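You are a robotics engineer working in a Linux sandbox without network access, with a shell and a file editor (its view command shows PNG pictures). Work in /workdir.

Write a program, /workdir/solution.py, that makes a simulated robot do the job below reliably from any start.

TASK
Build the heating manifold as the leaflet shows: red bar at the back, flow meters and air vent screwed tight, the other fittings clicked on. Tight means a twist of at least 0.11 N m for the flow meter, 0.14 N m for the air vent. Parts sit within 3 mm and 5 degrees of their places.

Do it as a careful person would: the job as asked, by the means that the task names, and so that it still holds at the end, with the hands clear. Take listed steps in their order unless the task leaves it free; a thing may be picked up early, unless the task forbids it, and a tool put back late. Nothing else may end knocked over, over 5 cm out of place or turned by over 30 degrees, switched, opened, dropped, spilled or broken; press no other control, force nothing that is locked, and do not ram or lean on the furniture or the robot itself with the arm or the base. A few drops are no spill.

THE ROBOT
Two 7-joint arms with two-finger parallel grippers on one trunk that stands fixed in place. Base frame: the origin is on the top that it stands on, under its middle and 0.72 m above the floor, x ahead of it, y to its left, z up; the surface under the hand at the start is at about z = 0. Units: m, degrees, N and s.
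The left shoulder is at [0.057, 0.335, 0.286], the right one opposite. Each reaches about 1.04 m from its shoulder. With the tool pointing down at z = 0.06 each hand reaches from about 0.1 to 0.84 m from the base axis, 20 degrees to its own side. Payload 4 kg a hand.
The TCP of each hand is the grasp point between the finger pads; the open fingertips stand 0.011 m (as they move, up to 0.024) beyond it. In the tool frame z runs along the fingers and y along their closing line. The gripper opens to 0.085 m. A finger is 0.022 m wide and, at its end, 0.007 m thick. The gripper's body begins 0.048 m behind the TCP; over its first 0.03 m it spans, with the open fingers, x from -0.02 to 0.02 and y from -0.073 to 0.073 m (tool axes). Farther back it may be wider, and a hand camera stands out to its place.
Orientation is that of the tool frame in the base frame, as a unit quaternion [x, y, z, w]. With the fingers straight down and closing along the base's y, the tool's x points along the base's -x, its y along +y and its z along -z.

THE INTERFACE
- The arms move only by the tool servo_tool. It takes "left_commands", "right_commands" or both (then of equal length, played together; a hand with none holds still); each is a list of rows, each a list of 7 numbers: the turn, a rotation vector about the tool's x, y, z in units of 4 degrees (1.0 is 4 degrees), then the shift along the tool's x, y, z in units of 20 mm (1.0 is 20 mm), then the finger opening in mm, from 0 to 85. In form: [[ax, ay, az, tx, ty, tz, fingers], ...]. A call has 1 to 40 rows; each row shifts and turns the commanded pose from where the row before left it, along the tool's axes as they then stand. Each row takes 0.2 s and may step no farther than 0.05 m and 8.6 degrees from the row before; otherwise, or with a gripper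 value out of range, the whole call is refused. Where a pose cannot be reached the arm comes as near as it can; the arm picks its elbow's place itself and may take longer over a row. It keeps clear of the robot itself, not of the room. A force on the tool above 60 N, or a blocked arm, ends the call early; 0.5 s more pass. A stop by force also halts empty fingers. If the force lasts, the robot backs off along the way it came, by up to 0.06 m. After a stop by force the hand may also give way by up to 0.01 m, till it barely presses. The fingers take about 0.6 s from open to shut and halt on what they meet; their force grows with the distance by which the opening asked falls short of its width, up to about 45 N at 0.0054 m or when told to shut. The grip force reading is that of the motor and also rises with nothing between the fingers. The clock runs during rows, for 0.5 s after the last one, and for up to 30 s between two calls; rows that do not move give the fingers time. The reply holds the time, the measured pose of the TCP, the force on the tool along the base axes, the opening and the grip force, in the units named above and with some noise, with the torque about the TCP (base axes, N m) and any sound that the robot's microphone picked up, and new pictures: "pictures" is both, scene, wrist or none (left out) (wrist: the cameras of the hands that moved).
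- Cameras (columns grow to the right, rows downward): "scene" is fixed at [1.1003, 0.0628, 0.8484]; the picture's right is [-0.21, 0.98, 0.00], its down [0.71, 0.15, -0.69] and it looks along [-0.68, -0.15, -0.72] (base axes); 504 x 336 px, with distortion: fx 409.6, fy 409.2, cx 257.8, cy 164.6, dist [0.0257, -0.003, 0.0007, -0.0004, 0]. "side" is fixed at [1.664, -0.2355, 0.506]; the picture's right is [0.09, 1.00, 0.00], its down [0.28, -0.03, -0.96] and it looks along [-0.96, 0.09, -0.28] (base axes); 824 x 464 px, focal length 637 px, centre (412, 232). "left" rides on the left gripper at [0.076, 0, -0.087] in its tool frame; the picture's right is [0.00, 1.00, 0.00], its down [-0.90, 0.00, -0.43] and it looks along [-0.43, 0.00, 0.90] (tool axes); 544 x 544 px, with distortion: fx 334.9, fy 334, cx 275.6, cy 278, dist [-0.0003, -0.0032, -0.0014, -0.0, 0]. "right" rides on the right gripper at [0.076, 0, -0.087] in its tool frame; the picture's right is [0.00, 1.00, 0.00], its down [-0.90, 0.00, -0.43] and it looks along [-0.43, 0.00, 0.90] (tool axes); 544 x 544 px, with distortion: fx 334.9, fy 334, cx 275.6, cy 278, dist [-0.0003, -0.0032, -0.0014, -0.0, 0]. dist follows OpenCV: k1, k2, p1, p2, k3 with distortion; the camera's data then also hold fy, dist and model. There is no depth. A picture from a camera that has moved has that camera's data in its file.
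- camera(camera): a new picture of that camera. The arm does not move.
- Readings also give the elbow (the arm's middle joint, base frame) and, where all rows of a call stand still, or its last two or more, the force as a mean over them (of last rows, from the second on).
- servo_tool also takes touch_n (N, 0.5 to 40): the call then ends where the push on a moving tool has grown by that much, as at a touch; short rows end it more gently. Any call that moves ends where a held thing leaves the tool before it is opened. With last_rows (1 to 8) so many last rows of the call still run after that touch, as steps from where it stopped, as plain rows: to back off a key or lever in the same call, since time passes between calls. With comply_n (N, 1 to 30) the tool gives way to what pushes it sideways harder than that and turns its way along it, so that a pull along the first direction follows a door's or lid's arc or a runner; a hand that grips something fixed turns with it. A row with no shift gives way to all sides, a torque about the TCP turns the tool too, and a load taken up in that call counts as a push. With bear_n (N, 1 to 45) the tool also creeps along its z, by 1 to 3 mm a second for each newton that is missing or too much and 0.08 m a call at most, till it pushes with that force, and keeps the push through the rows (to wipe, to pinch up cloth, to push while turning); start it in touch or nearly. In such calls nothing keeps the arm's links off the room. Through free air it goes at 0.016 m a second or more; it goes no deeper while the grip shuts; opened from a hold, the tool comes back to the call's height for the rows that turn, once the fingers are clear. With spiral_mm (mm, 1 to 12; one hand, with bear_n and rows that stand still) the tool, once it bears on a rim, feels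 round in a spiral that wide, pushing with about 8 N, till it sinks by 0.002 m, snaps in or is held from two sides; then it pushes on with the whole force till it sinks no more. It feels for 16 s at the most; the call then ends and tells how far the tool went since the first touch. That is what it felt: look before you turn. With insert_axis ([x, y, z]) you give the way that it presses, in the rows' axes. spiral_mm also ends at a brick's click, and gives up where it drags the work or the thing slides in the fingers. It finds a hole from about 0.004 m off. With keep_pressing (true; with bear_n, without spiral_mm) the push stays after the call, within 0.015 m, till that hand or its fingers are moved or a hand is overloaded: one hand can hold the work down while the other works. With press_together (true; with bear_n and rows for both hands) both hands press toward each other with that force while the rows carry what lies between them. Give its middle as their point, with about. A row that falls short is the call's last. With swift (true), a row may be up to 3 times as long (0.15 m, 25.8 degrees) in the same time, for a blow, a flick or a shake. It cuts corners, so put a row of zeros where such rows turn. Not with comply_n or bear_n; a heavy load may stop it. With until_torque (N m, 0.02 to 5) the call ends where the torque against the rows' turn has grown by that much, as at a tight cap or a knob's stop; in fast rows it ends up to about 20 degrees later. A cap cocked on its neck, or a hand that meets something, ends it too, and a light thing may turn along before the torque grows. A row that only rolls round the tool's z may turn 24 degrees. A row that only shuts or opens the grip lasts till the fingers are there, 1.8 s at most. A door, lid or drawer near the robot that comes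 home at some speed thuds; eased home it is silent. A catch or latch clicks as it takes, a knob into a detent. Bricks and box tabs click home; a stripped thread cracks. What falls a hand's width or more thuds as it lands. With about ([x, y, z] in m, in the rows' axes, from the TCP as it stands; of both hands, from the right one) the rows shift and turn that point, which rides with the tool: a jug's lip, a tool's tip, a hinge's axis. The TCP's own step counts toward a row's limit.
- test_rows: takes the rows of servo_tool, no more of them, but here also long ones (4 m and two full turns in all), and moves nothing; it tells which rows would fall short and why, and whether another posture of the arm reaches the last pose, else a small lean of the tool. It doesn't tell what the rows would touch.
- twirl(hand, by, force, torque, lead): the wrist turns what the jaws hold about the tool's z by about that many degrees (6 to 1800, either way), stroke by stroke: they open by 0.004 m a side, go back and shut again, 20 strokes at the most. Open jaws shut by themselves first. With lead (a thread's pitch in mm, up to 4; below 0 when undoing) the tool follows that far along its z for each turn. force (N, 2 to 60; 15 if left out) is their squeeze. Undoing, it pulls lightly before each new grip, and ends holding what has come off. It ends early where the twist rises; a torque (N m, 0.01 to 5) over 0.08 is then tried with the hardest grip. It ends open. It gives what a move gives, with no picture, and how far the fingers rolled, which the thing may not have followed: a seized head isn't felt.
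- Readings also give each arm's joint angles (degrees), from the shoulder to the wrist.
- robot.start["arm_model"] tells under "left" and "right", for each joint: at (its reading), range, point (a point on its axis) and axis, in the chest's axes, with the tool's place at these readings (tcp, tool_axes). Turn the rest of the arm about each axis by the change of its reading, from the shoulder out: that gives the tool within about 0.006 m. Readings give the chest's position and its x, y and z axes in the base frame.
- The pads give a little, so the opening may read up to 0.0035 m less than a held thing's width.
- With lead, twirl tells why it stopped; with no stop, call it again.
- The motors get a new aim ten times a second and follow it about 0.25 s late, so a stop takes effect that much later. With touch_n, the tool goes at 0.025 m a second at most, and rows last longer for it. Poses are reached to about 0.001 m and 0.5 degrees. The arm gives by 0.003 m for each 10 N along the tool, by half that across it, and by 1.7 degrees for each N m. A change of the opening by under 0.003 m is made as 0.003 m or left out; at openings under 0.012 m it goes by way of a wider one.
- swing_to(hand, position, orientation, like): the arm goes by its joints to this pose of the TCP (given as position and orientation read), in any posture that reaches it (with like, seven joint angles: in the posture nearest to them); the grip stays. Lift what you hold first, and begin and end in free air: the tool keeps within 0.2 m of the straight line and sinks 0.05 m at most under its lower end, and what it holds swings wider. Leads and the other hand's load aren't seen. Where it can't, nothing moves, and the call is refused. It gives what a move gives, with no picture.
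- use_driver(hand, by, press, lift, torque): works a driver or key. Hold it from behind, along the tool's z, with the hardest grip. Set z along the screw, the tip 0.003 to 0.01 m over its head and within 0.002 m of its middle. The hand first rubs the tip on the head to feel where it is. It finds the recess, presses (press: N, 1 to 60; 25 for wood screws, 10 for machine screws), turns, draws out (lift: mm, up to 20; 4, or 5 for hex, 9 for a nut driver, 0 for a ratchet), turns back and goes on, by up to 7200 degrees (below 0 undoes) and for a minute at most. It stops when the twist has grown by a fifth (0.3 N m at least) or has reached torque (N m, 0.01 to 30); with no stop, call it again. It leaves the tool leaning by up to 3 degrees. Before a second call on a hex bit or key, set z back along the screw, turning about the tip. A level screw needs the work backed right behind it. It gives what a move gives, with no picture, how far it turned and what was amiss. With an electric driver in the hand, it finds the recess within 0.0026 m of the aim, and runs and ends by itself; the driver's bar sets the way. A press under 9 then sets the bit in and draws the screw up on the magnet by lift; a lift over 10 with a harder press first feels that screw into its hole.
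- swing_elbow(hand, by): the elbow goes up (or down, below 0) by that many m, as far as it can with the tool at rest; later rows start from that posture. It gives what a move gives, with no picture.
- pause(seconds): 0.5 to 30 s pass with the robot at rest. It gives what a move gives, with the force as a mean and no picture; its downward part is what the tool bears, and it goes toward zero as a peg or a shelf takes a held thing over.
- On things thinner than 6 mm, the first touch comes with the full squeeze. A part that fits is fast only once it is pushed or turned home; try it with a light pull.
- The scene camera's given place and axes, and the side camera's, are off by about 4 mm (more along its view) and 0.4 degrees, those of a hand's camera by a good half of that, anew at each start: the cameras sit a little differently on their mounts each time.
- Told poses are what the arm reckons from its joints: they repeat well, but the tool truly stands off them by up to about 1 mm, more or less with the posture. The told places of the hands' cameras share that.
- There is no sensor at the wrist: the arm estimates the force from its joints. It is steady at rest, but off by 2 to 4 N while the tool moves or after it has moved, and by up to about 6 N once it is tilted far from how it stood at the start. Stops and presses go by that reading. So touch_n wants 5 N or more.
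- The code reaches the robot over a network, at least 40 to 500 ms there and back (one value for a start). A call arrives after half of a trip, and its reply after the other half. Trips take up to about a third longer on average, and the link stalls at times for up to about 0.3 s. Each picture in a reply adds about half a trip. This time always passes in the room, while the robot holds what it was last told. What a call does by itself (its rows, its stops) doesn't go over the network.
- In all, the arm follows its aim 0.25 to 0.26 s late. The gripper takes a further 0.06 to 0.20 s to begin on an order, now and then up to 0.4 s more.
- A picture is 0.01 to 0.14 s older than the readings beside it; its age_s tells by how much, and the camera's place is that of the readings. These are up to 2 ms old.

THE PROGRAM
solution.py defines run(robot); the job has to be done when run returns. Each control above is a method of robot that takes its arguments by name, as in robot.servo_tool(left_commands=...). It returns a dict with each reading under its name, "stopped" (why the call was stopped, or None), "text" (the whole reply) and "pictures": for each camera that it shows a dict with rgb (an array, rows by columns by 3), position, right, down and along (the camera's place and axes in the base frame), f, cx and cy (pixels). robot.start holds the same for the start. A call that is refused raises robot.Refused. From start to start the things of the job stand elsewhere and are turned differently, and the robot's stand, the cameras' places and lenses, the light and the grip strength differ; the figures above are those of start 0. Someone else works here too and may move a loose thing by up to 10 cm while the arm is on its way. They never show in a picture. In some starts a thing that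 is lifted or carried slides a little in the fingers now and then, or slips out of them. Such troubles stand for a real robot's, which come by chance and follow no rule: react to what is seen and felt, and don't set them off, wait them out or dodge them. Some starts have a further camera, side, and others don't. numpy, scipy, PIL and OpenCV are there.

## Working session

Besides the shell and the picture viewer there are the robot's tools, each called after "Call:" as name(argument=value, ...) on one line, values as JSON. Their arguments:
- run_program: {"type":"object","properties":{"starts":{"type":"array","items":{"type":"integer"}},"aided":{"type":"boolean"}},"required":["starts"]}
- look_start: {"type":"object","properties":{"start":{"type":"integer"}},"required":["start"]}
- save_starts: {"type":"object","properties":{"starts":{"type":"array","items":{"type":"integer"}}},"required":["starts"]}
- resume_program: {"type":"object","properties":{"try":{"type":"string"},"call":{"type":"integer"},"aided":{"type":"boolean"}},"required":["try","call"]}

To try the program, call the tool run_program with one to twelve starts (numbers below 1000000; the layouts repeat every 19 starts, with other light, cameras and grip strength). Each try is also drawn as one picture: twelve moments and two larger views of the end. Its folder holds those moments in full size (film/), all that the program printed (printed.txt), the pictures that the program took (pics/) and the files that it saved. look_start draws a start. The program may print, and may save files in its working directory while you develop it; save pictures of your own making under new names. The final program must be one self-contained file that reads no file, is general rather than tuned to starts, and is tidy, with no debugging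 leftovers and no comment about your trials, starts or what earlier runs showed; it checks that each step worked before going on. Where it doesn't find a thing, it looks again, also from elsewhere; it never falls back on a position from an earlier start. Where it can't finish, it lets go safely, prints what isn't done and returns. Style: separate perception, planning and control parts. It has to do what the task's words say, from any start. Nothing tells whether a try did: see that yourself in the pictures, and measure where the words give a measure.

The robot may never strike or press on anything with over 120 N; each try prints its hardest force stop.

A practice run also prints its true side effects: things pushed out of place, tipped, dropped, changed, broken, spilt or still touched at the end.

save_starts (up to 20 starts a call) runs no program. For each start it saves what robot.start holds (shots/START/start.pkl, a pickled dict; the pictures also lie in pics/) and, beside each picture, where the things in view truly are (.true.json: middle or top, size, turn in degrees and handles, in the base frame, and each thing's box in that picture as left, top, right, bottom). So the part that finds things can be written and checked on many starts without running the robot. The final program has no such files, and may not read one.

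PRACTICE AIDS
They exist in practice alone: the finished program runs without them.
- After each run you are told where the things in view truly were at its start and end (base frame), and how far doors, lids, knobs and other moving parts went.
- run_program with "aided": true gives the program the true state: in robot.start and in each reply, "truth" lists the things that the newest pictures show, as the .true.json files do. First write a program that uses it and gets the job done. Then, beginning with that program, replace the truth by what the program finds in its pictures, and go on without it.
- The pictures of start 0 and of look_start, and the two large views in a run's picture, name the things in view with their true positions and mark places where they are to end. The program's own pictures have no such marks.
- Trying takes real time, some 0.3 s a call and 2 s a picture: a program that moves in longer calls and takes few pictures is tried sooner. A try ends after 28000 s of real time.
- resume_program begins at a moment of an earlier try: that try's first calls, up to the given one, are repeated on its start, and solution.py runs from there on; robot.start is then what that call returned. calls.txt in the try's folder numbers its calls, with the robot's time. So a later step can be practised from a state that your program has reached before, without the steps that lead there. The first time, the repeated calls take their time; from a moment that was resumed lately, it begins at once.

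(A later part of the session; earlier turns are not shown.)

View /workdir/v/a.png

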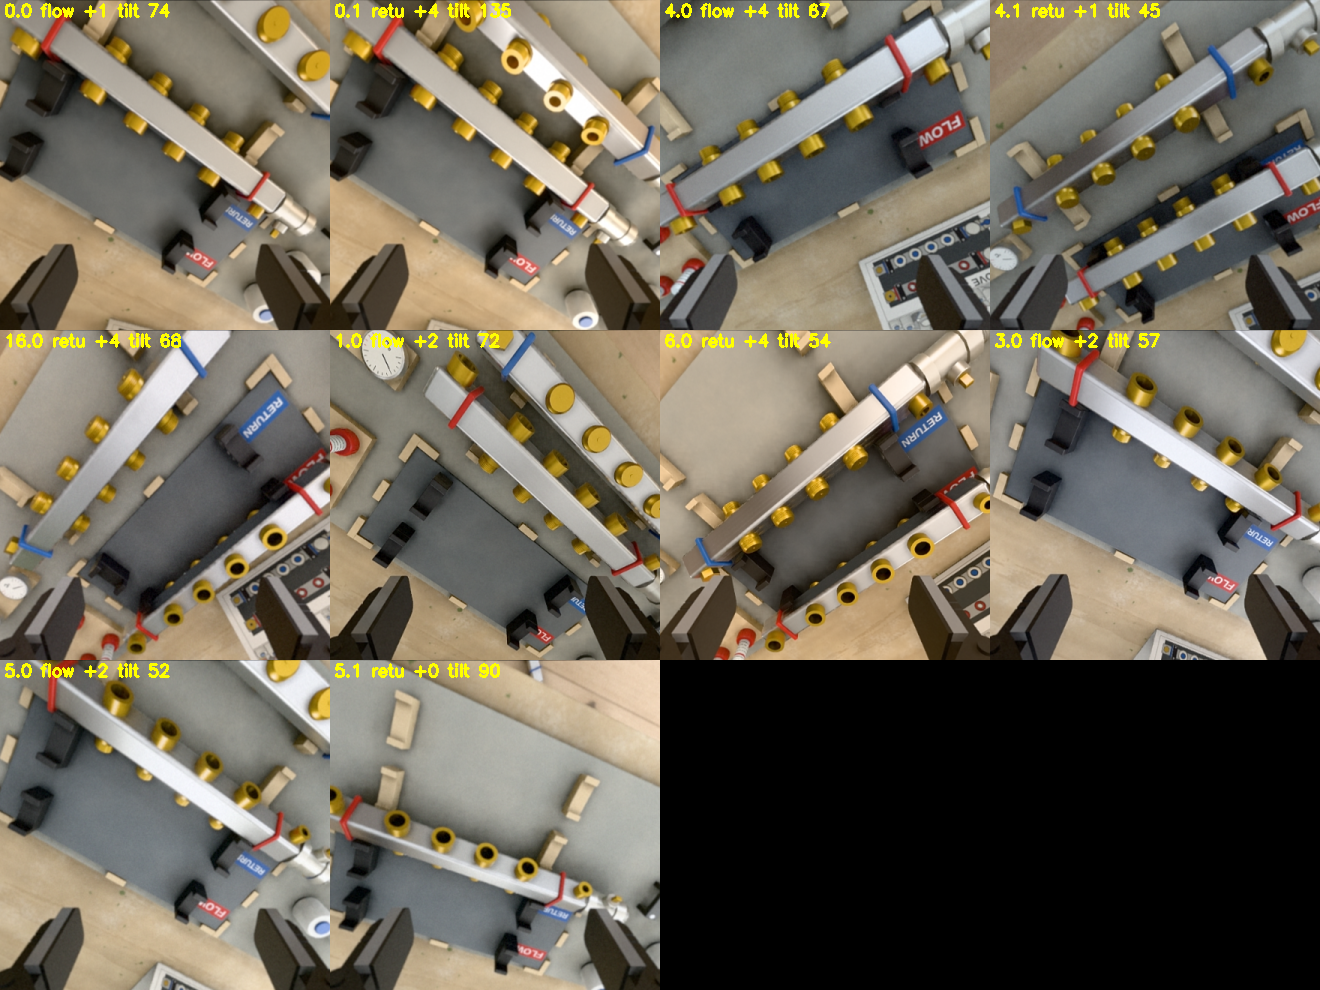

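```bash
cd /workdir && ls && wc -l src/*.py dev/*.py && cat build.sh && cat src/00_head.py src/10_solids.py src/15_kit.py
```

```text
ba.py
ba4.pkl
build.sh
cad.pkl
cad0.pkl
cadg.pkl
dev
geo.py
last.sh
pics
runs
sheet.py
shots
solution.py
src
src_019
src_020
start0
t1.py
t2.py
t3.py
t4.py
tab.py
v
    74 src/00_head.py
    71 src/10_solids.py
   130 src/15_kit.py
   156 src/20_perception.py
   113 src/25_detect.py
   154 src/30_planning.py
   138 src/40_control.py
   406 src/50_job.py
    30 dev/cad.py
    12 dev/d1.py
     9 dev/d2.py
    13 dev/d3.py
    14 dev/d4.py
   101 dev/debug.py
    14 dev/e1.py
    27 dev/e2.py
    22 dev/e3.py
    27 dev/e4.py
     5 dev/e5.py
    23 dev/e6.py
    11 dev/e7.py
    19 dev/e8.py
    90 dev/fitcad.py
     6 dev/h1.py
    10 dev/h2.py
     6 dev/h3.py
    14 dev/h4.py
    39 dev/held.py
   165 dev/lib.py
    22 dev/pv.py
    10 dev/resume.py
    18 dev/run.py
    11 dev/snaps.py
    26 dev/t1.py
     3 dev/t2.py
     9 dev/t3.py
    13 dev/t4.py
    10 dev/t5.py
    36 dev/x_drop.py
    31 dev/x_dropbar.py
    16 dev/x_t1.py
  2104 total
cd /workdir; cat src/*.py > solution.py; [ "$1" = final ] || cat dev/debug.py >> solution.py; python -c "import solution" && wc -l solution.py
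"""Builds the underfloor heating manifold from its kit with two arms.

Lengths are in mm and angles in degrees. A pose is a 4 x 4 matrix, in the base frame unless
its name says otherwise. The file has five parts: the kit's dimensions, perception, planning,
control, and the job that ties them together.
"""
from copy import copy
from dataclasses import dataclass
from functools import lru_cache
from itertools import product

import cv2
import numpy as np
from scipy.ndimage import maximum_filter1d
from scipy.optimize import linear_sum_assignment
from scipy.spatial import ConvexHull
from scipy.spatial.transform import Rotation


def shift(x=0.0, y=0.0, z=0.0):
    pose = np.eye(4)
    pose[:3, 3] = x, y, z
    return pose


def turn(x=0.0, y=0.0, z=0.0):
    pose = np.eye(4)
    pose[:3, :3] = cv2.Rodrigues(np.radians([x, y, z]).astype(float))[0]
    return pose


def at_height(pose, z):
    return shift(z=z - pose[2, 3]) @ pose


def pose_of(position, axes):
    pose = shift(*position)
    pose[:3, :3] = Rotation.from_matrix(axes).as_matrix()
    return pose


def apply(pose, points):
    return np.asarray(points, float) @ pose[:3, :3].T + pose[:3, 3]


def inverse(pose):
    return np.linalg.inv(pose)


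def unit(vectors):
    return vectors / (np.linalg.norm(vectors, axis=-1, keepdims=True) + 1e-12)


def wrap(angle):
    return (angle + 180) % 360 - 180


def bearing(vector):
    return np.degrees(np.arctan2(vector[1], vector[0]))


def angle_between(a, b):
    return np.degrees(np.arccos(np.clip(unit(a) @ unit(b), -1, 1)))


def distance(a, b):
    return np.linalg.norm(a[:3, 3] - b[:3, 3])


def rotation_between(a, b):
    """The turn that takes pose a to pose b, as a rotation vector in a's axes."""
    return Rotation.from_matrix(a[:3, :3].T @ b[:3, :3]).as_rotvec(degrees=True)


# ======================================================================================
# The kit: every part is a few convex solids, with its origin under the middle of its foot
# ======================================================================================

# What sets a colour apart from a grey background, as weights on red, green and blue.
TONES = {"red": (1, -1, 0), "blue": (-1, 0, 1), "brass": (0, 1, -1), "white": (0.5, 0.5, 0.5),
         "black": (-0.5, -0.5, -0.5), "silver": (0.25, 0.25, 0.25), "slate": (-0.25, -0.25, -0.25), "grey": (0, 0, 0)}


class Solid:
    """A convex body of one colour, with points along its edges to compare with pictures."""

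    def __init__(self, colour, corners, traced=True):
        self.tone = np.array(TONES[colour], float)
        self.corners = np.array(corners, float)
        hull = ConvexHull(self.corners)
        self.planes = np.unique(hull.equations.round(4), axis=0)
        self.centre = self.corners.mean(0)
        self.radius = np.linalg.norm(self.corners - self.centre, axis=1).max()
        self.edges = self._edge_points(hull) if traced else np.zeros((0, 5, 3))

    def moved(self, pose):
        solid = copy(self)
        solid.corners, solid.centre = apply(pose, self.corners), apply(pose, self.centre)
        solid.planes = self.planes @ inverse(pose)
        solid.edges = self.edges.copy()
        solid.edges[:, :4] = self.edges[:, :4] @ pose[:3, :3].T
        solid.edges[:, 0] += pose[:3, 3]
        return solid

    def _edge_points(self, hull, spacing=2.0):
        """Rows of: point, direction of its edge, the normals of its two faces, tone."""
        rows = []
        for face, corner in product(range(len(hull.simplices)), range(3)):
            other = hull.neighbors[face, corner]
            one, two = hull.equations[[face, other], :3]
            if face < other and one @ two < 0.9999:
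                a, b = self.corners[np.delete(hull.simplices[face], corner)]
                count = int(np.clip(np.linalg.norm(b - a) / spacing, 1, 60))
                rows += [(a + (b - a) * (i + 0.5) / count, unit(b - a), one, two, self.tone)
                         for i in range(count)]
        return np.array(rows)


def lathe(colour, *profile, x=0.0, y=0.0, traced=True):
    """A round solid about an upright axis; the profile lists (radius, height)."""
    angles = np.arange(28) * 2 * np.pi / 28
    return Solid(colour, [(x + r * np.cos(a), y + r * np.sin(a), z) for r, z in profile for a in angles], traced)


def disc(colour, radius, z, x=0.0, y=0.0):
    return lathe(colour, (radius, z - 0.05), (radius, z + 0.05), x=x, y=y)


def box(colour, xs, ys, zs, traced=True):
    return Solid(colour, list(product(xs, ys, zs)), traced)


def around(middle, half):
    return middle - half, middle + half


class Shape:
    def __init__(self, *solids):
        self.solids = solids
        self.edges = np.concatenate([solid.edges for solid in solids])
        self.corners = np.concatenate([solid.corners for solid in solids])
        self.centre = (self.corners.min(0) + self.corners.max(0)) / 2
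        self.height = self.corners[:, 2].max()


@dataclass(eq=False)
class Kind:
    name: str
    shape: Shape
    marks: list                # one or two patches to spot it by: (colour, radius, place)
    period: int = 0            # it looks the same after this turn about z; 0 if it is round
    raised: float = 0.0        # the height of its origin over the board, as it comes in the kit
    hold: tuple = (0, 0, 0)    # the middle of where the pads hold it
    tip_height: float = 0.0    # how low the fingertips go on it
    width: float = 0.0         # its width between the pads
    fastening: str = "rest"    # rest, click or screw
    entry: float = 0.0         # how far it sinks from the rim of its seat till it is home
    travel: float = 0.0        # how much of that takes pushing or turning
    torque: float = 0.0        # N m to tighten it with


def plate_shape():
    solids = [box("slate", (-181, 155), (-70, 70), (0, 6.3), traced=False)]
    solids += [box(colour, (-179.5, -123.5), around(y, 10), (6.3, 6.4)) for colour, y in (("red", 42), ("blue", -42))]
    for x, y in product((-111, 111), (-42, 42)):
        solids.append(box("black", around(x, 9.6), around(y, 23.8), (6.3, 29.2)))
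        solids += [box("black", around(x, 9.6), around(y + side, 3.4), (29.2, 42.7)) for side in (-20.4, 20.4)]
    return Shape(*solids)


def socket(x, outer, inner):
    return [lathe("brass", (outer, 26), (outer, 46.8), x=x), disc("black", inner, 46.85, x=x)]


def bar_kind(name, colour, fittings):
    shape = Shape(box("grey", (-165, 160), (-16, 16), (0, 32), traced=False),
                  box("grey", (-226, -165), (-15, 15), (1, 31), traced=False),
                  box("grey", (-85, 85), (-10, 10), (-14, 0), traced=False),
                  lathe("grey", (8, 30), (8, 43.6), x=SPINDLE_X, traced=False),
                  box("brass", around(SPINDLE_X, 3.35), (-2, 2), (43.6, 53.6)),
                  *[box(colour, around(x, 2.5), (-18.4, 18.4), (-3.5, 35.5)) for x in (-125.2, 125.2)],
                  *socket(THERMOMETER_X, 8.65, 4.7), *fittings)
    return Kind(name, shape, [("brass", 14, (x, 0, 44)) for x in (-75, 75)], period=360, raised=18,
                hold=(-25, 0, 20), tip_height=10, width=32, entry=14)


def handle_kind(colour):
    wing = (18.5, 19.4), (12.6, 19.4), (8.2, 15.8), (8.2, 2), (18.7, 4.7)
    shape = Shape(lathe(colour, (9, 0), (9, 13.1), (6.1, 16.1)),
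                  *[Solid(colour, [(side * x, y, z) for x, z in wing for y in (-3.6, 3.6)]) for side in (1, -1)])
    return Kind(f"{colour} valve handle", shape, [(colour, 10, (0, 0, 10))], period=180,
                hold=(0, 0, 8), tip_height=3.5, width=16, fastening="click", entry=10, travel=1.5)


BOARD_TOP = 18.0
BOARD_X, BOARD_Y = (-470, 390), (-245, 90)     # the kit's board, in the frame of the plate
CIRCUITS_X, VENT_X, THERMOMETER_X, SPINDLE_X = (-75, -25, 25, 75), 145.2, -150.2, -191.5
THREAD_PITCH = 1.5

PLATE = Kind("plate", plate_shape(), [("red", 14, (-151.5, 42, 6)), ("blue", 14, (-151.5, -42, 6))], period=360)
FLOW_BAR = bar_kind("flow bar", "red", [s for x in (*CIRCUITS_X, VENT_X) for s in socket(x, 12.25, 8.2)])
RETURN_BAR = bar_kind("return bar", "blue",
                      [lathe("brass", (11.45, 26), (11.45, 43.4), (10.2, 46.2), x=x) for x in CIRCUITS_X]
                      + [lathe("brass", (11, 32), (11, 44), x=VENT_X, traced=False)])
CLAMP = Kind("bar clamp",
             Shape(Solid("black", [(side * x, y, z) for x, z in ((8.4, 18.2), (8.4, 25.1), (7.2, 26.3))
                                   for side, y in product((1, -1), (-23.7, 23.7))]),
                   *[box("black", (-8.4, 8.4), around(y, 3.4), (0, 18.2)) for y in (-20.3, 20.3)],
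                   *[disc("white", 3.3, 26.35, y=y) for y in (-19, 19)]),
             [("white", 3.3, (0, y, 26.3)) for y in (-19, 19)], period=180,
             hold=(0, 0, 14), tip_height=5, width=48, fastening="click", entry=15, travel=1.5)
METER = Kind("flow meter",
             Shape(lathe("brass", (7.5, 0), (7.5, 12.5), traced=False),
                   lathe("red", (13.6, 12.5), (13.6, 26), (11.3, 27.8)),
                   lathe("white", (7.6, 27.8), (7.6, 62), (5.9, 64.2))),
             [("red", 14, (0, 0, 20))], raised=2,
             hold=(0, 0, 48), tip_height=35, width=15, fastening="screw", entry=11.7, travel=4.6, torque=0.2)
VENT = Kind("air vent",
            Shape(lathe("brass", (7.5, 0), (7.5, 14), traced=False), lathe("brass", (14, 14), (14, 47.5)),
                  lathe("brass", (15.4, 47.5), (15.4, 51.8), (6, 54)), lathe("black", (4.4, 54), (4.4, 62))),
            [("brass", 16, (0, 0, 36))], raised=2,
            hold=(0, 0, 38), tip_height=27, width=30, fastening="screw", entry=11.7, travel=4.6, torque=0.25)
ACTUATOR = Kind("valve actuator",
                Shape(lathe("grey", (17, 0), (17, 7.8), traced=False),
                      lathe("white", (20.1, 7.8), (20.1, 44), (18.1, 48.1)), lathe("blue", (10, 48.1), (10, 51))),
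                [("blue", 10, (0, 0, 51))], hold=(0, 0, 32), tip_height=19, width=40, fastening="click", entry=12, travel=1.5)
THERMOMETER = Kind("dial thermometer",
                   Shape(lathe("grey", (4, 0), (4, 12), traced=False),
                         lathe("grey", (19.5, 12), (19.5, 23.5), traced=False),
                         disc("silver", 19.6, 23.6), disc("white", 18.05, 25.9)),
                   [("white", 19, (0, 0, 26))], raised=2,
                   hold=(0, 0, 19), tip_height=12, width=40, fastening="click", entry=11.5, travel=11.5)
RED_HANDLE, BLUE_HANDLE = handle_kind("red"), handle_kind("blue")


@dataclass(eq=False)
class Seat:
    kind: Kind
    host: Kind
    place: tuple               # where the part's origin ends, in the frame of its host

    def __str__(self):
        return f"{self.kind.name} at ({self.place[0]:.0f}, {self.place[1]:.0f}) mm on the {self.host.name}"


# The leaflet's steps, in its order.
SEATS = [Seat(FLOW_BAR, PLATE, (0, 42, 28)), Seat(RETURN_BAR, PLATE, (0, -42, 28)),
         *[Seat(CLAMP, PLATE, (x, y, 45)) for x in (111, -111) for y in (42, -42)],
         *[Seat(METER, FLOW_BAR, (x, 0, 35.2)) for x in CIRCUITS_X],
         Seat(VENT, FLOW_BAR, (VENT_X, 0, 35.2)),
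         *[Seat(ACTUATOR, RETURN_BAR, (x, 0, 34)) for x in CIRCUITS_X],
         *[Seat(THERMOMETER, bar, (THERMOMETER_X, 0, 35.4)) for bar in (FLOW_BAR, RETURN_BAR)],
         Seat(RED_HANDLE, FLOW_BAR, (SPINDLE_X, 0, 44)), Seat(BLUE_HANDLE, RETURN_BAR, (SPINDLE_X, 0, 44))]


def fingertip_reach(gap):
    """How far the fingertips stand beyond the TCP at this opening."""
    return np.sqrt(57.15 ** 2 - (gap / 2 - 5.4) ** 2) - 32.85


@lru_cache(maxsize=None)
def hand_shape(gap):
    """The gripper with its camera, in the tool frame."""
    half, tip = gap / 2, fingertip_reach(gap)
    finger = (half, tip), (half + 7.5, tip), (half + 14, tip - 28), (half + 14, tip - 40), (half, tip - 40)
    inner_link = (half + 1, tip - 39), (half + 14, tip - 39), (half + 14, tip - 50), (20, -78), (6, -78)
    outer_link = (half + 10, tip - 38), (half + 31, tip - 45), (half + 32, tip - 55), (69, -78), (20, -78)
    solids = [box("black", (-37, 37), (-40, 40), (-78, -64)), box("black", (-40, 40), (-68, 68), (-130, -78)),
              box("black", (55, 100), (-24, 24), (-125, -70))]
    for side in (1, -1):
        solids += [Solid("black", [(x, side * y, z) for x in (-across, across) for y, z in profile])
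                   for profile, across in ((finger, 11.5), (inner_link, 20), (outer_link, 14))]
    return Shape(*solids)
```

```bash
cd /workdir && cat src/20_perception.py src/25_detect.py
```

```text
# ======================================================================================
# Perception: fit the outlines of the solids to the edges in the pictures
# ======================================================================================

def camera_pose(picture):
    axes = np.array([picture["right"], picture["down"], picture["along"]]).T
    return pose_of(1000 * np.array(picture["position"]), axes)


class View:
    """A picture freed of lens distortion, with the place of its camera."""

    def __init__(self, picture, told, mount=np.eye(4), blockers=()):
        self.focal = np.array([picture["f"], picture.get("fy", picture["f"])])
        self.centre = np.array([picture["cx"], picture["cy"]])
        matrix = np.vstack([np.c_[np.diag(self.focal), self.centre], [0, 0, 1]])
        lens = np.array(picture.get("dist", np.zeros(5)), float)
        self.rgb = cv2.undistort(np.asarray(picture["rgb"], np.float32), matrix, lens)
        self.size = np.array(self.rgb.shape[1::-1])
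        self.log = cv2.GaussianBlur(np.log(np.maximum(self.rgb, 0) + 20), (0, 0), 1.2)
        self.slope = np.concatenate(np.gradient(self.log, axis=(1, 0)), axis=2)
        self.told, self.pose = told, told @ mount
        self.blockers = list(blockers)

    def project(self, points):
        """The pixels of these points, and which of them lie within the picture."""
        local = apply(inverse(self.pose), points)
        pixels = local[..., :2] / np.maximum(local[..., 2:], 1.0) * self.focal + self.centre
        return pixels, (local[..., 2] > 20) & ((pixels > 5) & (pixels < self.size - 6)).all(-1)

    @staticmethod
    def sample(image, pixels):
        return cv2.remap(image, pixels.astype(np.float32), None, cv2.INTER_LINEAR, borderMode=cv2.BORDER_REPLICATE)


def cast(eye, points, bodies):
    """For the rays from the eye through the points: how far before its point each first meets
    one of the bodies (pairs of shape and pose), and the tone that it meets there."""
    lengths = np.linalg.norm(points - eye, axis=1)
    first, tones = np.full(len(points), np.inf), np.zeros((len(points), 3))
    for shape, pose in bodies:
        start = apply(inverse(pose), eye)
        rays = (points - eye) / lengths[:, None] @ pose[:3, :3]
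        for solid in shape.solids:
            to_centre = solid.centre - start
            near = np.flatnonzero(to_centre @ to_centre - (rays @ to_centre) ** 2 < solid.radius ** 2)
            if not len(near):
                continue
            rate = rays[near] @ solid.planes[:, :3].T + 1e-12
            crossing = -(solid.planes[:, :3] @ start + solid.planes[:, 3]) / rate
            enter = np.where(rate < 0, crossing, -np.inf).max(1)
            leave = np.where(rate > 0, crossing, np.inf).min(1)
            hit = (0 < enter) & (enter < leave) & (enter < first[near])
            first[near[hit]], tones[near[hit]] = enter[hit], solid.tone
    return lengths - first, tones


def outline(shape, pose, view, others=()):
    """The visible colour boundaries of a shape: their points, their outward normals in the
    picture, and the change of colour from outside to inside."""
    eye = view.pose[:3, 3]
    points, along, one, two, tones = shape.edges.transpose(1, 0, 2)
    sight = apply(inverse(pose), eye) - points
    keep = ((one * sight).sum(1) * (two * sight).sum(1) < 0) & view.project(apply(pose, points))[1]
    outward = unit(np.cross(along[keep], sight[keep]))
    outward *= np.sign((outward * (one + two)[keep]).sum(1))[:, None]
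    points, outward = apply(pose, points[keep]), outward @ pose[:3, :3].T
    hidden_by, behind = cast(eye, points + 0.4 * outward, [(shape, pose), *others, *view.blockers])
    contrast = tones[keep] - behind
    seen = (hidden_by < 1.5) & contrast.any(1)
    return points[seen], unit(outward[seen] @ view.pose[:3, :2]), unit(contrast[seen])


def sweep(shape, pose, view, offsets, others=()):
    """Tries the shape at all these offsets; gives the best pose and its score (1 at most)."""
    points, normals, contrast = outline(shape, pose, view, others)
    if len(points) < 12:
        return pose, 0.0
    some = np.linspace(0, len(points) - 1, min(len(points), 120)).astype(int)
    pixels, inside = view.project(points[some] + offsets[:, None])
    column, row = np.moveaxis(np.where(inside[..., None], pixels + 0.5, 0).astype(int), -1, 0)
    wanted = -(normals[some, :, None] * contrast[some, None, :]).reshape(-1, 6)
    strength = np.einsum("onk,nk->on", view.slope[row, column], wanted)
    scores = (np.tanh(strength / 0.12) * inside).mean(1)
    return shift(*offsets[scores.argmax()]) @ pose, scores.max()


def grid(reach, step, first=(1, 0, 0), second=(0, 1, 0)):
    steps = np.arange(-reach, reach + 1e-6, step)
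    return np.array(list(product(steps, steps))) @ np.array([first, second], float)


def measure_edges(view, points, normals, contrast, reach):
    """How many pixels along its normal the strongest fitting edge lies from each point of an
    outline (NaN where there is none), and how clear that edge is, from 0 to 1."""
    steps = np.arange(-reach - 1, reach + 1.01, 0.25)
    colours = view.sample(view.rgb, view.project(points)[0][:, None] + steps[:, None] * normals[:, None])
    profile = np.einsum("nsk,nk->ns", colours, contrast) / (colours.mean((1, 2))[:, None] + 20)
    fall = cv2.GaussianBlur(-4 * np.gradient(profile, axis=1), (13, 1), 2.5)
    best = fall[:, 4:-4].argmax(1) + 4
    before, peak, after = (fall[np.arange(len(best)), best + k] for k in (-1, 0, 1))
    offsets = steps[best] + 0.125 * (before - after) / np.minimum(before - 2 * peak + after, -1e-9)
    return np.where((peak > 0.05) & (peak >= before) & (peak >= after), offsets, np.nan), np.tanh(peak / 0.12)


@dataclass
class Fit:
    pose: np.ndarray
    support: float      # the share of the visible outline that lies on clear edges in the pictures
    mount: np.ndarray   # the correction of the camera's place, where that was fitted too


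def align(shape, pose, views, spread, others=(), axes=None, mount_spread=None, reaches=(4, 3, 2, 2)):
    """Moves the shape till its outlines lie on the edges in the views. The spread tells how far
    it is likely to be off, along and about the given axes (the base's if left out)."""
    frame = shift(*apply(pose, shape.centre))
    if axes is not None:
        frame[:3, :3] = axes[:3, :3]
    prior = np.r_[spread, mount_spread or np.zeros(6)] + 1e-6
    state, start = np.zeros(12), inverse(frame) @ pose
    mount, support = np.eye(4), 0.0
    for reach in reaches:
        slopes, edges = [], []
        for view in views:
            points, normals, contrast = outline(shape, pose, view, others)
            if not len(points):
                continue
            eye, camera_axes = view.pose[:3, 3], view.pose[:3, :3]
            local = (points - eye) @ camera_axes
            across = normals * view.focal / local[:, 2:]
            pull = np.c_[across, -(across * local[:, :2]).sum(1) / local[:, 2]] @ camera_axes.T
            slopes.append(np.c_[pull @ frame[:3, :3],
                                np.radians(np.cross(points - frame[:3, 3], pull)) @ frame[:3, :3],
                                -pull @ camera_axes, -np.radians(np.cross(points - eye, pull)) @ camera_axes])
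            edges.append(measure_edges(view, points, normals, contrast, reach))
        if not slopes:
            return Fit(pose, 0.0, mount)
        slopes, (offsets, clearness) = np.concatenate(slopes), np.concatenate(edges, axis=1)
        found = np.isfinite(offsets)
        step = np.zeros(12)
        for tolerance in np.geomspace(reach, 0.6, 5):
            weighted = slopes[found].T / (1 + ((offsets - slopes @ step)[found] / tolerance) ** 2)
            step = np.linalg.solve(weighted @ slopes[found] + np.diag(prior ** -2),
                                   weighted @ offsets[found] - state / prior ** 2)
        pixels_per_mm = np.linalg.norm(slopes[:, :3], axis=1)
        close = np.abs(offsets - slopes @ step) < np.maximum(1.2, 0.6 * pixels_per_mm)
        support = clearness[close].sum() / (len(offsets) + 15)
        state += step
        pose = frame @ shift(*state[:3]) @ turn(*state[3:6]) @ start
        if mount_spread:
            mount = shift(*state[6:9]) @ turn(*state[9:])
            for view in views:
                view.pose = view.told @ mount
    return Fit(pose, support, mount)


SURE = 0.4      # the support from which a find is believed
LIKELY = 0.27   # the same for a part that is expected there


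@dataclass
class Area:
    """A level rectangle, given in a frame."""
    frame: np.ndarray
    xs: tuple
    ys: tuple


def spots(view, area, colour, radius, height, count):
    """The places in the area that look most like a patch of this colour at this height."""
    step = max(1.0, radius / 5)
    x, y = np.meshgrid(np.arange(*area.xs, step), np.arange(*area.ys, step))
    points = apply(area.frame, np.stack([x, y, np.zeros_like(x)], -1))
    points[..., 2] = height
    pixels, inside = view.project(points)
    tone = view.sample(view.log @ np.float32(TONES[colour]), pixels)
    inner, outer = (cv2.GaussianBlur(tone, (0, 0), share * radius / step) for share in (0.5, 1.3))
    strength = (inner - outer) * inside
    peaks = (strength == cv2.dilate(strength, np.ones((5, 5), np.uint8))) & (strength > 0.03)
    return points[peaks][np.argsort(-strength[peaks])[:count]]


def guesses(kind, view, area, level):
    """Poses of a part standing on this level that would explain the patches of colour in view."""
    found = [spots(view, area, colour, radius, level + place[2], 28) for colour, radius, place in kind.marks]
    places = np.array([place for _, _, place in kind.marks], float)
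    if len(places) == 1:
        yaws = range(0, kind.period, 15) or [bearing(area.frame[:, 0])]
        return [shift(*spot) @ turn(z=yaw) @ shift(*-places[0]) for spot in found[0] for yaw in yaws]
    span = places[1] - places[0]
    return [shift(*(a + b) / 2) @ turn(z=bearing(b - a) - bearing(span)) @ shift(*-places.mean(0))
            for a, b in product(*found) if abs(np.linalg.norm(b - a) / np.linalg.norm(span) - 1) < 0.12]


def distinct(kind, scored, least):
    """Of poses with their scores: the good ones, best first, without near repeats."""
    kept, middle = [], shift(z=kind.shape.centre[2])
    for pose, score in sorted(scored, key=lambda item: -item[1]):
        if score >= least and all(distance(pose @ middle, other @ middle) > 14 for other, _ in kept):
            kept.append((pose, score))
    return kept


def level_spread(may_turn):
    return [5, 5, 0.3, 0, 0, 8 if may_turn else 0]


def lies_free(pose, others):
    """Whether a part at this pose would be clear of the others, seen from above."""
    foot = apply(pose, [(0, 0, 3)])
    return cast(foot[0] + (0, 0, 500), foot, others)[0][0] < 0


def detect(kind, views, area, level, others=()):
    """The poses of all parts of a kind that stand on this level in the area, the surest first."""
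    scored = []
    for view in views:
        swept = [sweep(kind.shape, pose, view, grid(7.5, 1.5), others) for pose in guesses(kind, view, area, level)]
        for pose, _ in distinct(kind, swept, 0.25):
            fit = align(kind.shape, pose, [view], level_spread(kind.period), others, reaches=(5, 4, 3))
            scored.append((fit.pose, fit.support))
    fits = [align(kind.shape, pose, views, level_spread(kind.period), others, reaches=(3, 2, 2))
            for pose, _ in distinct(kind, scored, 0.25)]
    return [at_height(pose, level) for pose, _ in distinct(kind, [(fit.pose, fit.support) for fit in fits], SURE)
            if lies_free(pose, others)]


def locate(shape, pose, views, others, reach, may_turn):
    """The pose of a thing that is expected near this one, or None if it is not there."""
    start, _ = sweep(shape, pose, views[0], grid(reach, 1.0), others)
    fit = align(shape, start, views, level_spread(may_turn), others)
    return at_height(fit.pose, pose[2, 3]) if fit.support >= LIKELY else None


def locate_gripped(kind, pose, view):
    """The pose of a standing part that the closing fingers have pushed a little."""
    fit = align(kind.shape, pose, [view], [1.5, 1.5, 0, 0, 0, 0.3 * bool(kind.period)], reaches=(6, 4, 3, 3))
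    return fit.pose if fit.support >= LIKELY else pose


def locate_held(kind, pose, view, tool):
    """The pose of a part that was last seen in the fingers at this pose. One picture tells little
    of depth, so the plainest account wins: it has not moved, it has slid plumb, it has swung."""
    axes = turn(z=bearing(tool[:, 1]) - 90)
    fit = align(kind.shape, pose, [view], [0, 0.3, 0, 0, 0, 0], axes=axes, reaches=(3, 3))
    start, _ = sweep(kind.shape, fit.pose, view, np.outer(np.arange(-14, 20, 0.5), (0, 0, 1)))
    slid = align(kind.shape, start, [view], [0, 0.3, 2, 0, 0, 0], axes=axes, reaches=(4, 3, 3))
    if slid.support > fit.support + 0.1:
        fit = slid
    if fit.support < SURE:
        hinge = pose_of(apply(pose, kind.hold), axes[:3, :3])
        swept = [sweep(kind.shape, hinge @ turn(y=swing) @ inverse(hinge) @ pose, view, grid(12, 1.0, axes[:3, 0], (0, 0, 1)))
                 for swing in (0, -6, 6, -12, 12, -20, 20)]
        swung = align(kind.shape, max(swept, key=lambda item: item[1])[0], [view], [4, 0.5, 4, 0, 6, 0], axes=axes)
        if swung.support > fit.support + 0.25:
            fit = swung
    return fit.pose if fit.support >= LIKELY else pose


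def calibrate(kind, pose, views):
    """How a hand's camera really sits on its mount, from views of one thing at several turns
    and heights of the hand. Gives that correction, or None, and the pose of the thing."""
    spread, mount_spread = [10, 10, 0.05, 0, 0, 2], [3, 3, 3, 0.4, 0.4, 0.4]
    seen = [sweep(kind.shape, pose, view, grid(24, 1.5))[0] for view in views]
    pose = shift(*np.mean([each[:3, 3] for each in seen], 0) - pose[:3, 3]) @ pose
    fit = align(kind.shape, pose, views, spread, mount_spread=mount_spread, reaches=(14, 10, 7, 5, 3, 2, 2))
    return (fit.mount if fit.support >= SURE else None), at_height(fit.pose, pose[2, 3])
```

```bash
cd /workdir && cat src/30_planning.py src/40_control.py
```

```text
# ======================================================================================
# Planning: which arm takes which part, with what grasp, and along which way
# ======================================================================================

DOWN = turn(y=180)          # the tool pointing straight down, closing along y
HIGH = 385.0                # a height of the TCP that clears the leaflet
ROLL_LIMIT = 160.0          # how far the last joint may be planned to turn
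FINGER_ROOM = 16.0          # how much wider than a part the fingers open


@dataclass(eq=False)
class Part:
    kind: Kind
    pose: np.ndarray
    seat: Seat = None       # set once it is fitted

    @property
    def body(self):
        return self.kind.shape, self.pose


class Reach:
    """What one arm can reach, from the lengths of its links."""

    def __init__(self, start, side):
        model = start["arm_model"][side]
        points = np.array([*model["point"], model["tcp"]]) @ np.array(start["chest axes"]) + start["chest position"]
        self.shoulder, elbow, wrist, tcp = 1000 * points[[1, 3, 5, 7]]
        self.longest = np.linalg.norm(elbow - self.shoulder) + np.linalg.norm(wrist - elbow)
        self.hand_length = np.linalg.norm(tcp - wrist)
        self.roll_sign = np.sign(np.dot(model["axis"][6], model["tool_axes"][2]))

    def to_wrist(self, tool):
        return tool[:3, 3] - self.hand_length * tool[:3, 2] - self.shoulder

    def margin(self, tool):
        """How far the wrist stays from being stretched out or folded in."""
        wrist = self.to_wrist(tool)
        return min(self.longest - np.linalg.norm(wrist), np.linalg.norm(wrist[:2]) - 270)

    def strain(self, tool):
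        return max(0.0, 70 - self.margin(tool)) ** 2 / 100

    def nearest(self, tool):
        """This pose, moved level toward or away from the shoulder till it is in easy reach."""
        outward = unit(self.to_wrist(tool) * (1, 1, 0))
        moves = (shift(*outward * step) @ tool for step in sorted(range(-500, 500, 10), key=abs))
        return next((pose for pose in moves if self.margin(pose) > 25), tool)

    def twist(self, tool):
        """An angle that the last joint follows while the tool points more or less down."""
        return bearing(self.to_wrist(tool)) - bearing(tool[:, 1])


class Terrain:
    """A map of heights over the board. The room beyond the board counts as taken up to the
    leaflet's top, and everything is widened by a margin."""
    CELL, CORNER, SIZE = 2.0, np.array([-700.0, -460.0]), (330, 660)

    def __init__(self, frame, parts, floor, margin):
        self.into = inverse(frame)
        self.heights = np.full(self.SIZE, HIGH - 60, np.float32)
        free = np.array([(BOARD_X[0] - 170, BOARD_Y[0] - 170), (BOARD_X[1] + 170, BOARD_Y[1] + 75)])
        cv2.rectangle(self.heights, *self.cells(free).tolist(), floor, -1)
        solids = [apply(self.into @ part.pose, solid.corners) for part in parts for solid in part.kind.shape.solids]
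        for corners in sorted(solids, key=lambda corners: corners[:, 2].max()):
            cv2.fillConvexPoly(self.heights, cv2.convexHull(self.cells(corners)), max(floor, corners[:, 2].max()))
        width = 2 * int(margin / self.CELL) + 1
        self.heights = cv2.dilate(self.heights, cv2.getStructuringElement(cv2.MORPH_ELLIPSE, (width, width)))

    def cells(self, points):
        return np.round((points[:, :2] - self.CORNER) / self.CELL).astype(np.int32)

    def room(self, tool, points):
        """How far these points of the tool frame stay above everything."""
        points = apply(self.into @ tool, points)
        column, row = np.clip(self.cells(points), 0, np.array(self.SIZE[::-1]) - 1).T
        return (points[:, 2] - self.heights[row, column]).min()


def hand_points(opening):
    return hand_shape(round(opening)).edges[::2, 0]


def straight_way(start, goal, spin):
    """Poses along the line from start to goal, turning by the spin about the vertical."""
    lean = rotation_between(start, turn(z=-spin) @ goal)
    count = int(max(np.linalg.norm((goal - start)[:2, 3]) / 20, abs(spin) / 7, np.linalg.norm(lean) / 4)) + 1
    poses = []
    for share in np.linspace(0, 1, count + 1):
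        pose = turn(z=share * spin) @ start @ turn(*share * lean)
        pose[:3, 3] = (start + share * (goal - start))[:3, 3]
        poses.append(pose)
    return poses


def route(start, goal, spin, points, terrain):
    """Poses that lead up from the start and over to a place above the goal, with the given
    points of the hand and its load clear of the terrain."""
    poses = straight_way(start, goal, spin)
    needed = np.array([pose[2, 3] + max(0.0, 12 - terrain.room(pose, points)) for pose in poses])
    heights = np.minimum(np.maximum.accumulate(needed), np.maximum.accumulate(needed[::-1])[::-1])
    heights = maximum_filter1d(heights, 3)
    rise = [at_height(start, z) for z in np.arange(heights[0], start[2, 3] + 3, -15)[::-1]]
    return rise + [at_height(pose, z) for pose, z in zip(poses, heights)]


def grasps(kind):
    """The ways to hold a part: the pose of the tool in the part's frame, and its lean."""
    for yaw, lean in product(range(0, 360, 180 if kind.period else 45), (0, 12, -12, 20, -20, 28, -28, 36, -36)):
        tilt = np.radians(abs(lean))
        depth = (kind.hold[2] - kind.tip_height - 10 * np.sin(tilt)) / np.cos(tilt) - fingertip_reach(kind.width)
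        yield shift(*kind.hold) @ turn(z=yaw) @ DOWN @ turn(y=lean) @ shift(z=depth), lean


@dataclass
class Plan:
    arm: "Arm"
    part: Part
    grasp: np.ndarray       # the tool in the part's frame
    place: np.ndarray       # the part in its host's frame, as it is to end
    cost: float


def rank_parts(parts, targets, arms):
    """The parts in the order in which they suit the first target, with the others still to fill."""
    def strain(part, target):
        return min(sum(arm.reach.strain(shift(*pose[:3, 3]) @ shift(z=90) @ DOWN) for pose in (part.pose, target))
                   for arm in arms) + distance(part.pose, target) / 200
    costs = np.array([[strain(part, target) for part in parts] for target in targets[:len(parts)]])
    best = linear_sum_assignment(costs)[1][0]
    return [parts[i] for i in sorted(range(len(parts)), key=lambda i: (i != best, costs[0, i]))]


def plans(part, seat, host_pose, arms, terrain):
    """The ways to bring a part to its seat, the easiest first."""
    kind, options = part.kind, []
    for arm, (grasp, lean), yaw in product(arms, grasps(kind), range(0, 360, kind.period or 45)):
        place = shift(*seat.place) @ turn(z=yaw)
        ends = part.pose @ grasp, host_pose @ place @ grasp
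        rolls = [arm.roll_at(end) for end in ends]
        above = [shift(z=70) @ end for end in ends]
        if max(map(abs, rolls)) > ROLL_LIMIT or min(map(arm.reach.margin, above)) < 8:
            continue
        askew = abs(np.sin(np.radians(bearing((place @ grasp)[:, 1]) - 90)))
        cost = (sum(map(arm.reach.strain, above)) + 4 * abs(lean) + 40 * askew + 30 * (yaw != 0)
                + sum(abs(roll) for roll in rolls) / 20 + 12 * arm.parked)
        options.append(Plan(arm, part, grasp, place, cost))
    points = hand_points(kind.width + FINGER_ROOM)
    for plan in sorted(options, key=lambda plan: plan.cost):
        if all(terrain.room(pose @ plan.grasp, points) > 0 for pose in (part.pose, host_pose @ plan.place)):
            yield plan


# ======================================================================================
# Control: moving one arm, and what it feels, hears and sees
# ======================================================================================

class Mishap(Exception):
    """A step did not work as planned."""


class Arm:
    STIFFNESS = 3.3         # N for each mm that the aim lies beyond the tool
    MAX_ROWS = 40

    def __init__(self, robot, side):
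        self.robot, self.side = robot, side
        self.reach = Reach(robot.start, side)
        self.lever = None       # where the TCP lies in the frame of the hand's camera
        self.mount = None       # the correction of that camera's place, once it is measured
        self.parked = False
        self.snapped = False    # whether a snap was heard since this was last reset
        self._read(robot.start)
        self.opening = min(self.gap, 85.0)

    def _read(self, reply):
        self.reply = reply
        self.pose = pose_of(1000 * np.array(reply[f"{self.side}_position"]),
                            Rotation.from_quat(reply[f"{self.side}_orientation"]).as_matrix())
        self.gap = 1000 * reply[f"{self.side}_finger_gap"]
        self.load = reply[f"{self.side}_contact_force"][2]
        self.roll = self.reach.roll_sign * reply[f"{self.side}_joint angles"][6]
        self.snapped |= any("heard" in line and "snap" in line for line in reply["text"].splitlines())

    def _call(self, control, **arguments):
        """Gives the reason why the call ended early, if it did."""
        try:
            self._read(control(**arguments))
        except self.robot.Refused as refusal:
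            raise Mishap(f"the {self.side} arm refused: {refusal}") from refusal
        return self.reply["stopped"]

    def _servo(self, rows, **options):
        return self._call(self.robot.servo_tool, **{f"{self.side}_commands": rows}, **options)

    def _rows(self, poses, step):
        rows, last = [], self.pose
        for pose in poses:
            rotation = rotation_between(last, pose)
            count = int(max(distance(last, pose) / step, np.linalg.norm(rotation) / 8)) + 1
            for k in range(count):
                axes = (last @ turn(*rotation * k / count))[:3, :3]
                rows.append([*rotation / count / 4, *(pose - last)[:3, 3] @ axes / count / 20, self.opening])
            last = pose
        return np.array(rows).tolist()

    def _still(self, count):
        return [[0.0] * 6 + [float(self.opening)]] * count

    def holds(self, width):
        return self.opening == 0 and abs(self.gap - width) < 3.5

    def is_at(self, pose, length, angle):
        return distance(self.pose, pose) < length and np.linalg.norm(rotation_between(self.pose, pose)) < angle

    def roll_at(self, tool):
        """About where the last joint would stand with the tool there."""
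        return wrap(self.roll + self.reach.twist(tool) - self.reach.twist(self.pose))

    def spin(self, start, goal):
        """The turn about the vertical from start to goal that keeps the last joint within its range."""
        swing = wrap(bearing(self.reach.to_wrist(goal)) - bearing(self.reach.to_wrist(start)))
        return swing - (self.roll_at(goal) - self.roll_at(start))

    def follow(self, poses, step=35.0):
        """Moves through these poses in free air."""
        for path in (poses, poses[-1:]):
            rows = self._rows(path, step) + self._still(2)
            for first in range(0, len(rows), self.MAX_ROWS):
                if self._servo(rows[first:first + self.MAX_ROWS]):
                    raise Mishap(f"the {self.side} arm was stopped: {self.reply['stopped']}")
            if self.is_at(poses[-1], 5.0, 2.0):
                return
        raise Mishap(f"the {self.side} arm fell short of its aim")

    def lower(self, goal, step=5.0, touch=7.0):
        """Lines up over the goal and goes straight down to it; tells whether it met something."""
        above = at_height(goal, max(self.pose[2, 3] - 1.5, goal[2, 3]))
        length = distance(self.pose, above) + distance(above, goal)
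        rows = self._rows([above, above, goal], max(step, length / 30))
        return bool(self._servo(rows + self._still(1), touch_n=touch))

    def nudge(self, x=0.0, y=0.0, z=0.0, step=1.0):
        """Shifts the aim slowly, whatever the tool may be pressing on."""
        return self._servo(self._rows([shift(x, y, z) @ self.pose], step) + self._still(2))

    def press(self, force, lowest):
        """Pushes down harder and harder till something snaps in. Gives up at this force, or where
        the tool has sunk to the lowest height."""
        for _ in range(12):
            if self.snapped or self.load > force - 1.5 or self.pose[2, 3] < lowest:
                break
            if self.nudge(z=-np.clip(force - self.load, 4, 11) / self.STIFFNESS):
                break
        self.ease()

    def ease(self):
        """Takes nearly all of the push off."""
        for _ in range(3):
            if self.load > 7:
                self.nudge(z=self.load / self.STIFFNESS, step=4.0)

    def feel_in(self, force):
        """Feels round in a spiral for the hole under the held part, and pushes it in."""
        self._servo(self._still(2), bear_n=force, spiral_mm=4, insert_axis=(-self.pose[2, :3]).tolist())
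        self.ease()

    def set_fingers(self, opening):
        if opening != self.opening:
            self.opening = float(opening)
            self._servo(self._still(1))

    def twirl(self, by, torque):
        """Screws what is between the fingers in or out; gives how far they rolled and whether it is tight."""
        self._call(self.robot.twirl, hand=self.side, by=by, force=45, torque=torque, lead=THREAD_PITCH * np.sign(by))
        self.opening = min(self.gap, 85.0)
        return self.reply.get("fingers rolled", 0.0), "torque asked for" in self.reply["text"]

    def raise_elbow(self):
        self._call(self.robot.swing_elbow, hand=self.side, by=0.3)

    def look(self):
        """A view from the hand's camera, whose place is reckoned from the TCP so that the two agree."""
        self._servo(self._still(1), pictures="wrist")
        picture = self.reply["pictures"][self.side]
        told = camera_pose(picture)
        if self.lever is None:
            self.lever = apply(inverse(told), self.pose[:3, 3])
        told[:3, 3] = self.pose[:3, 3] - told[:3, :3] @ self.lever
        mount = np.eye(4) if self.mount is None else self.mount
        return View(picture, told, mount, [(hand_shape(round(self.gap)), self.pose)])
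```

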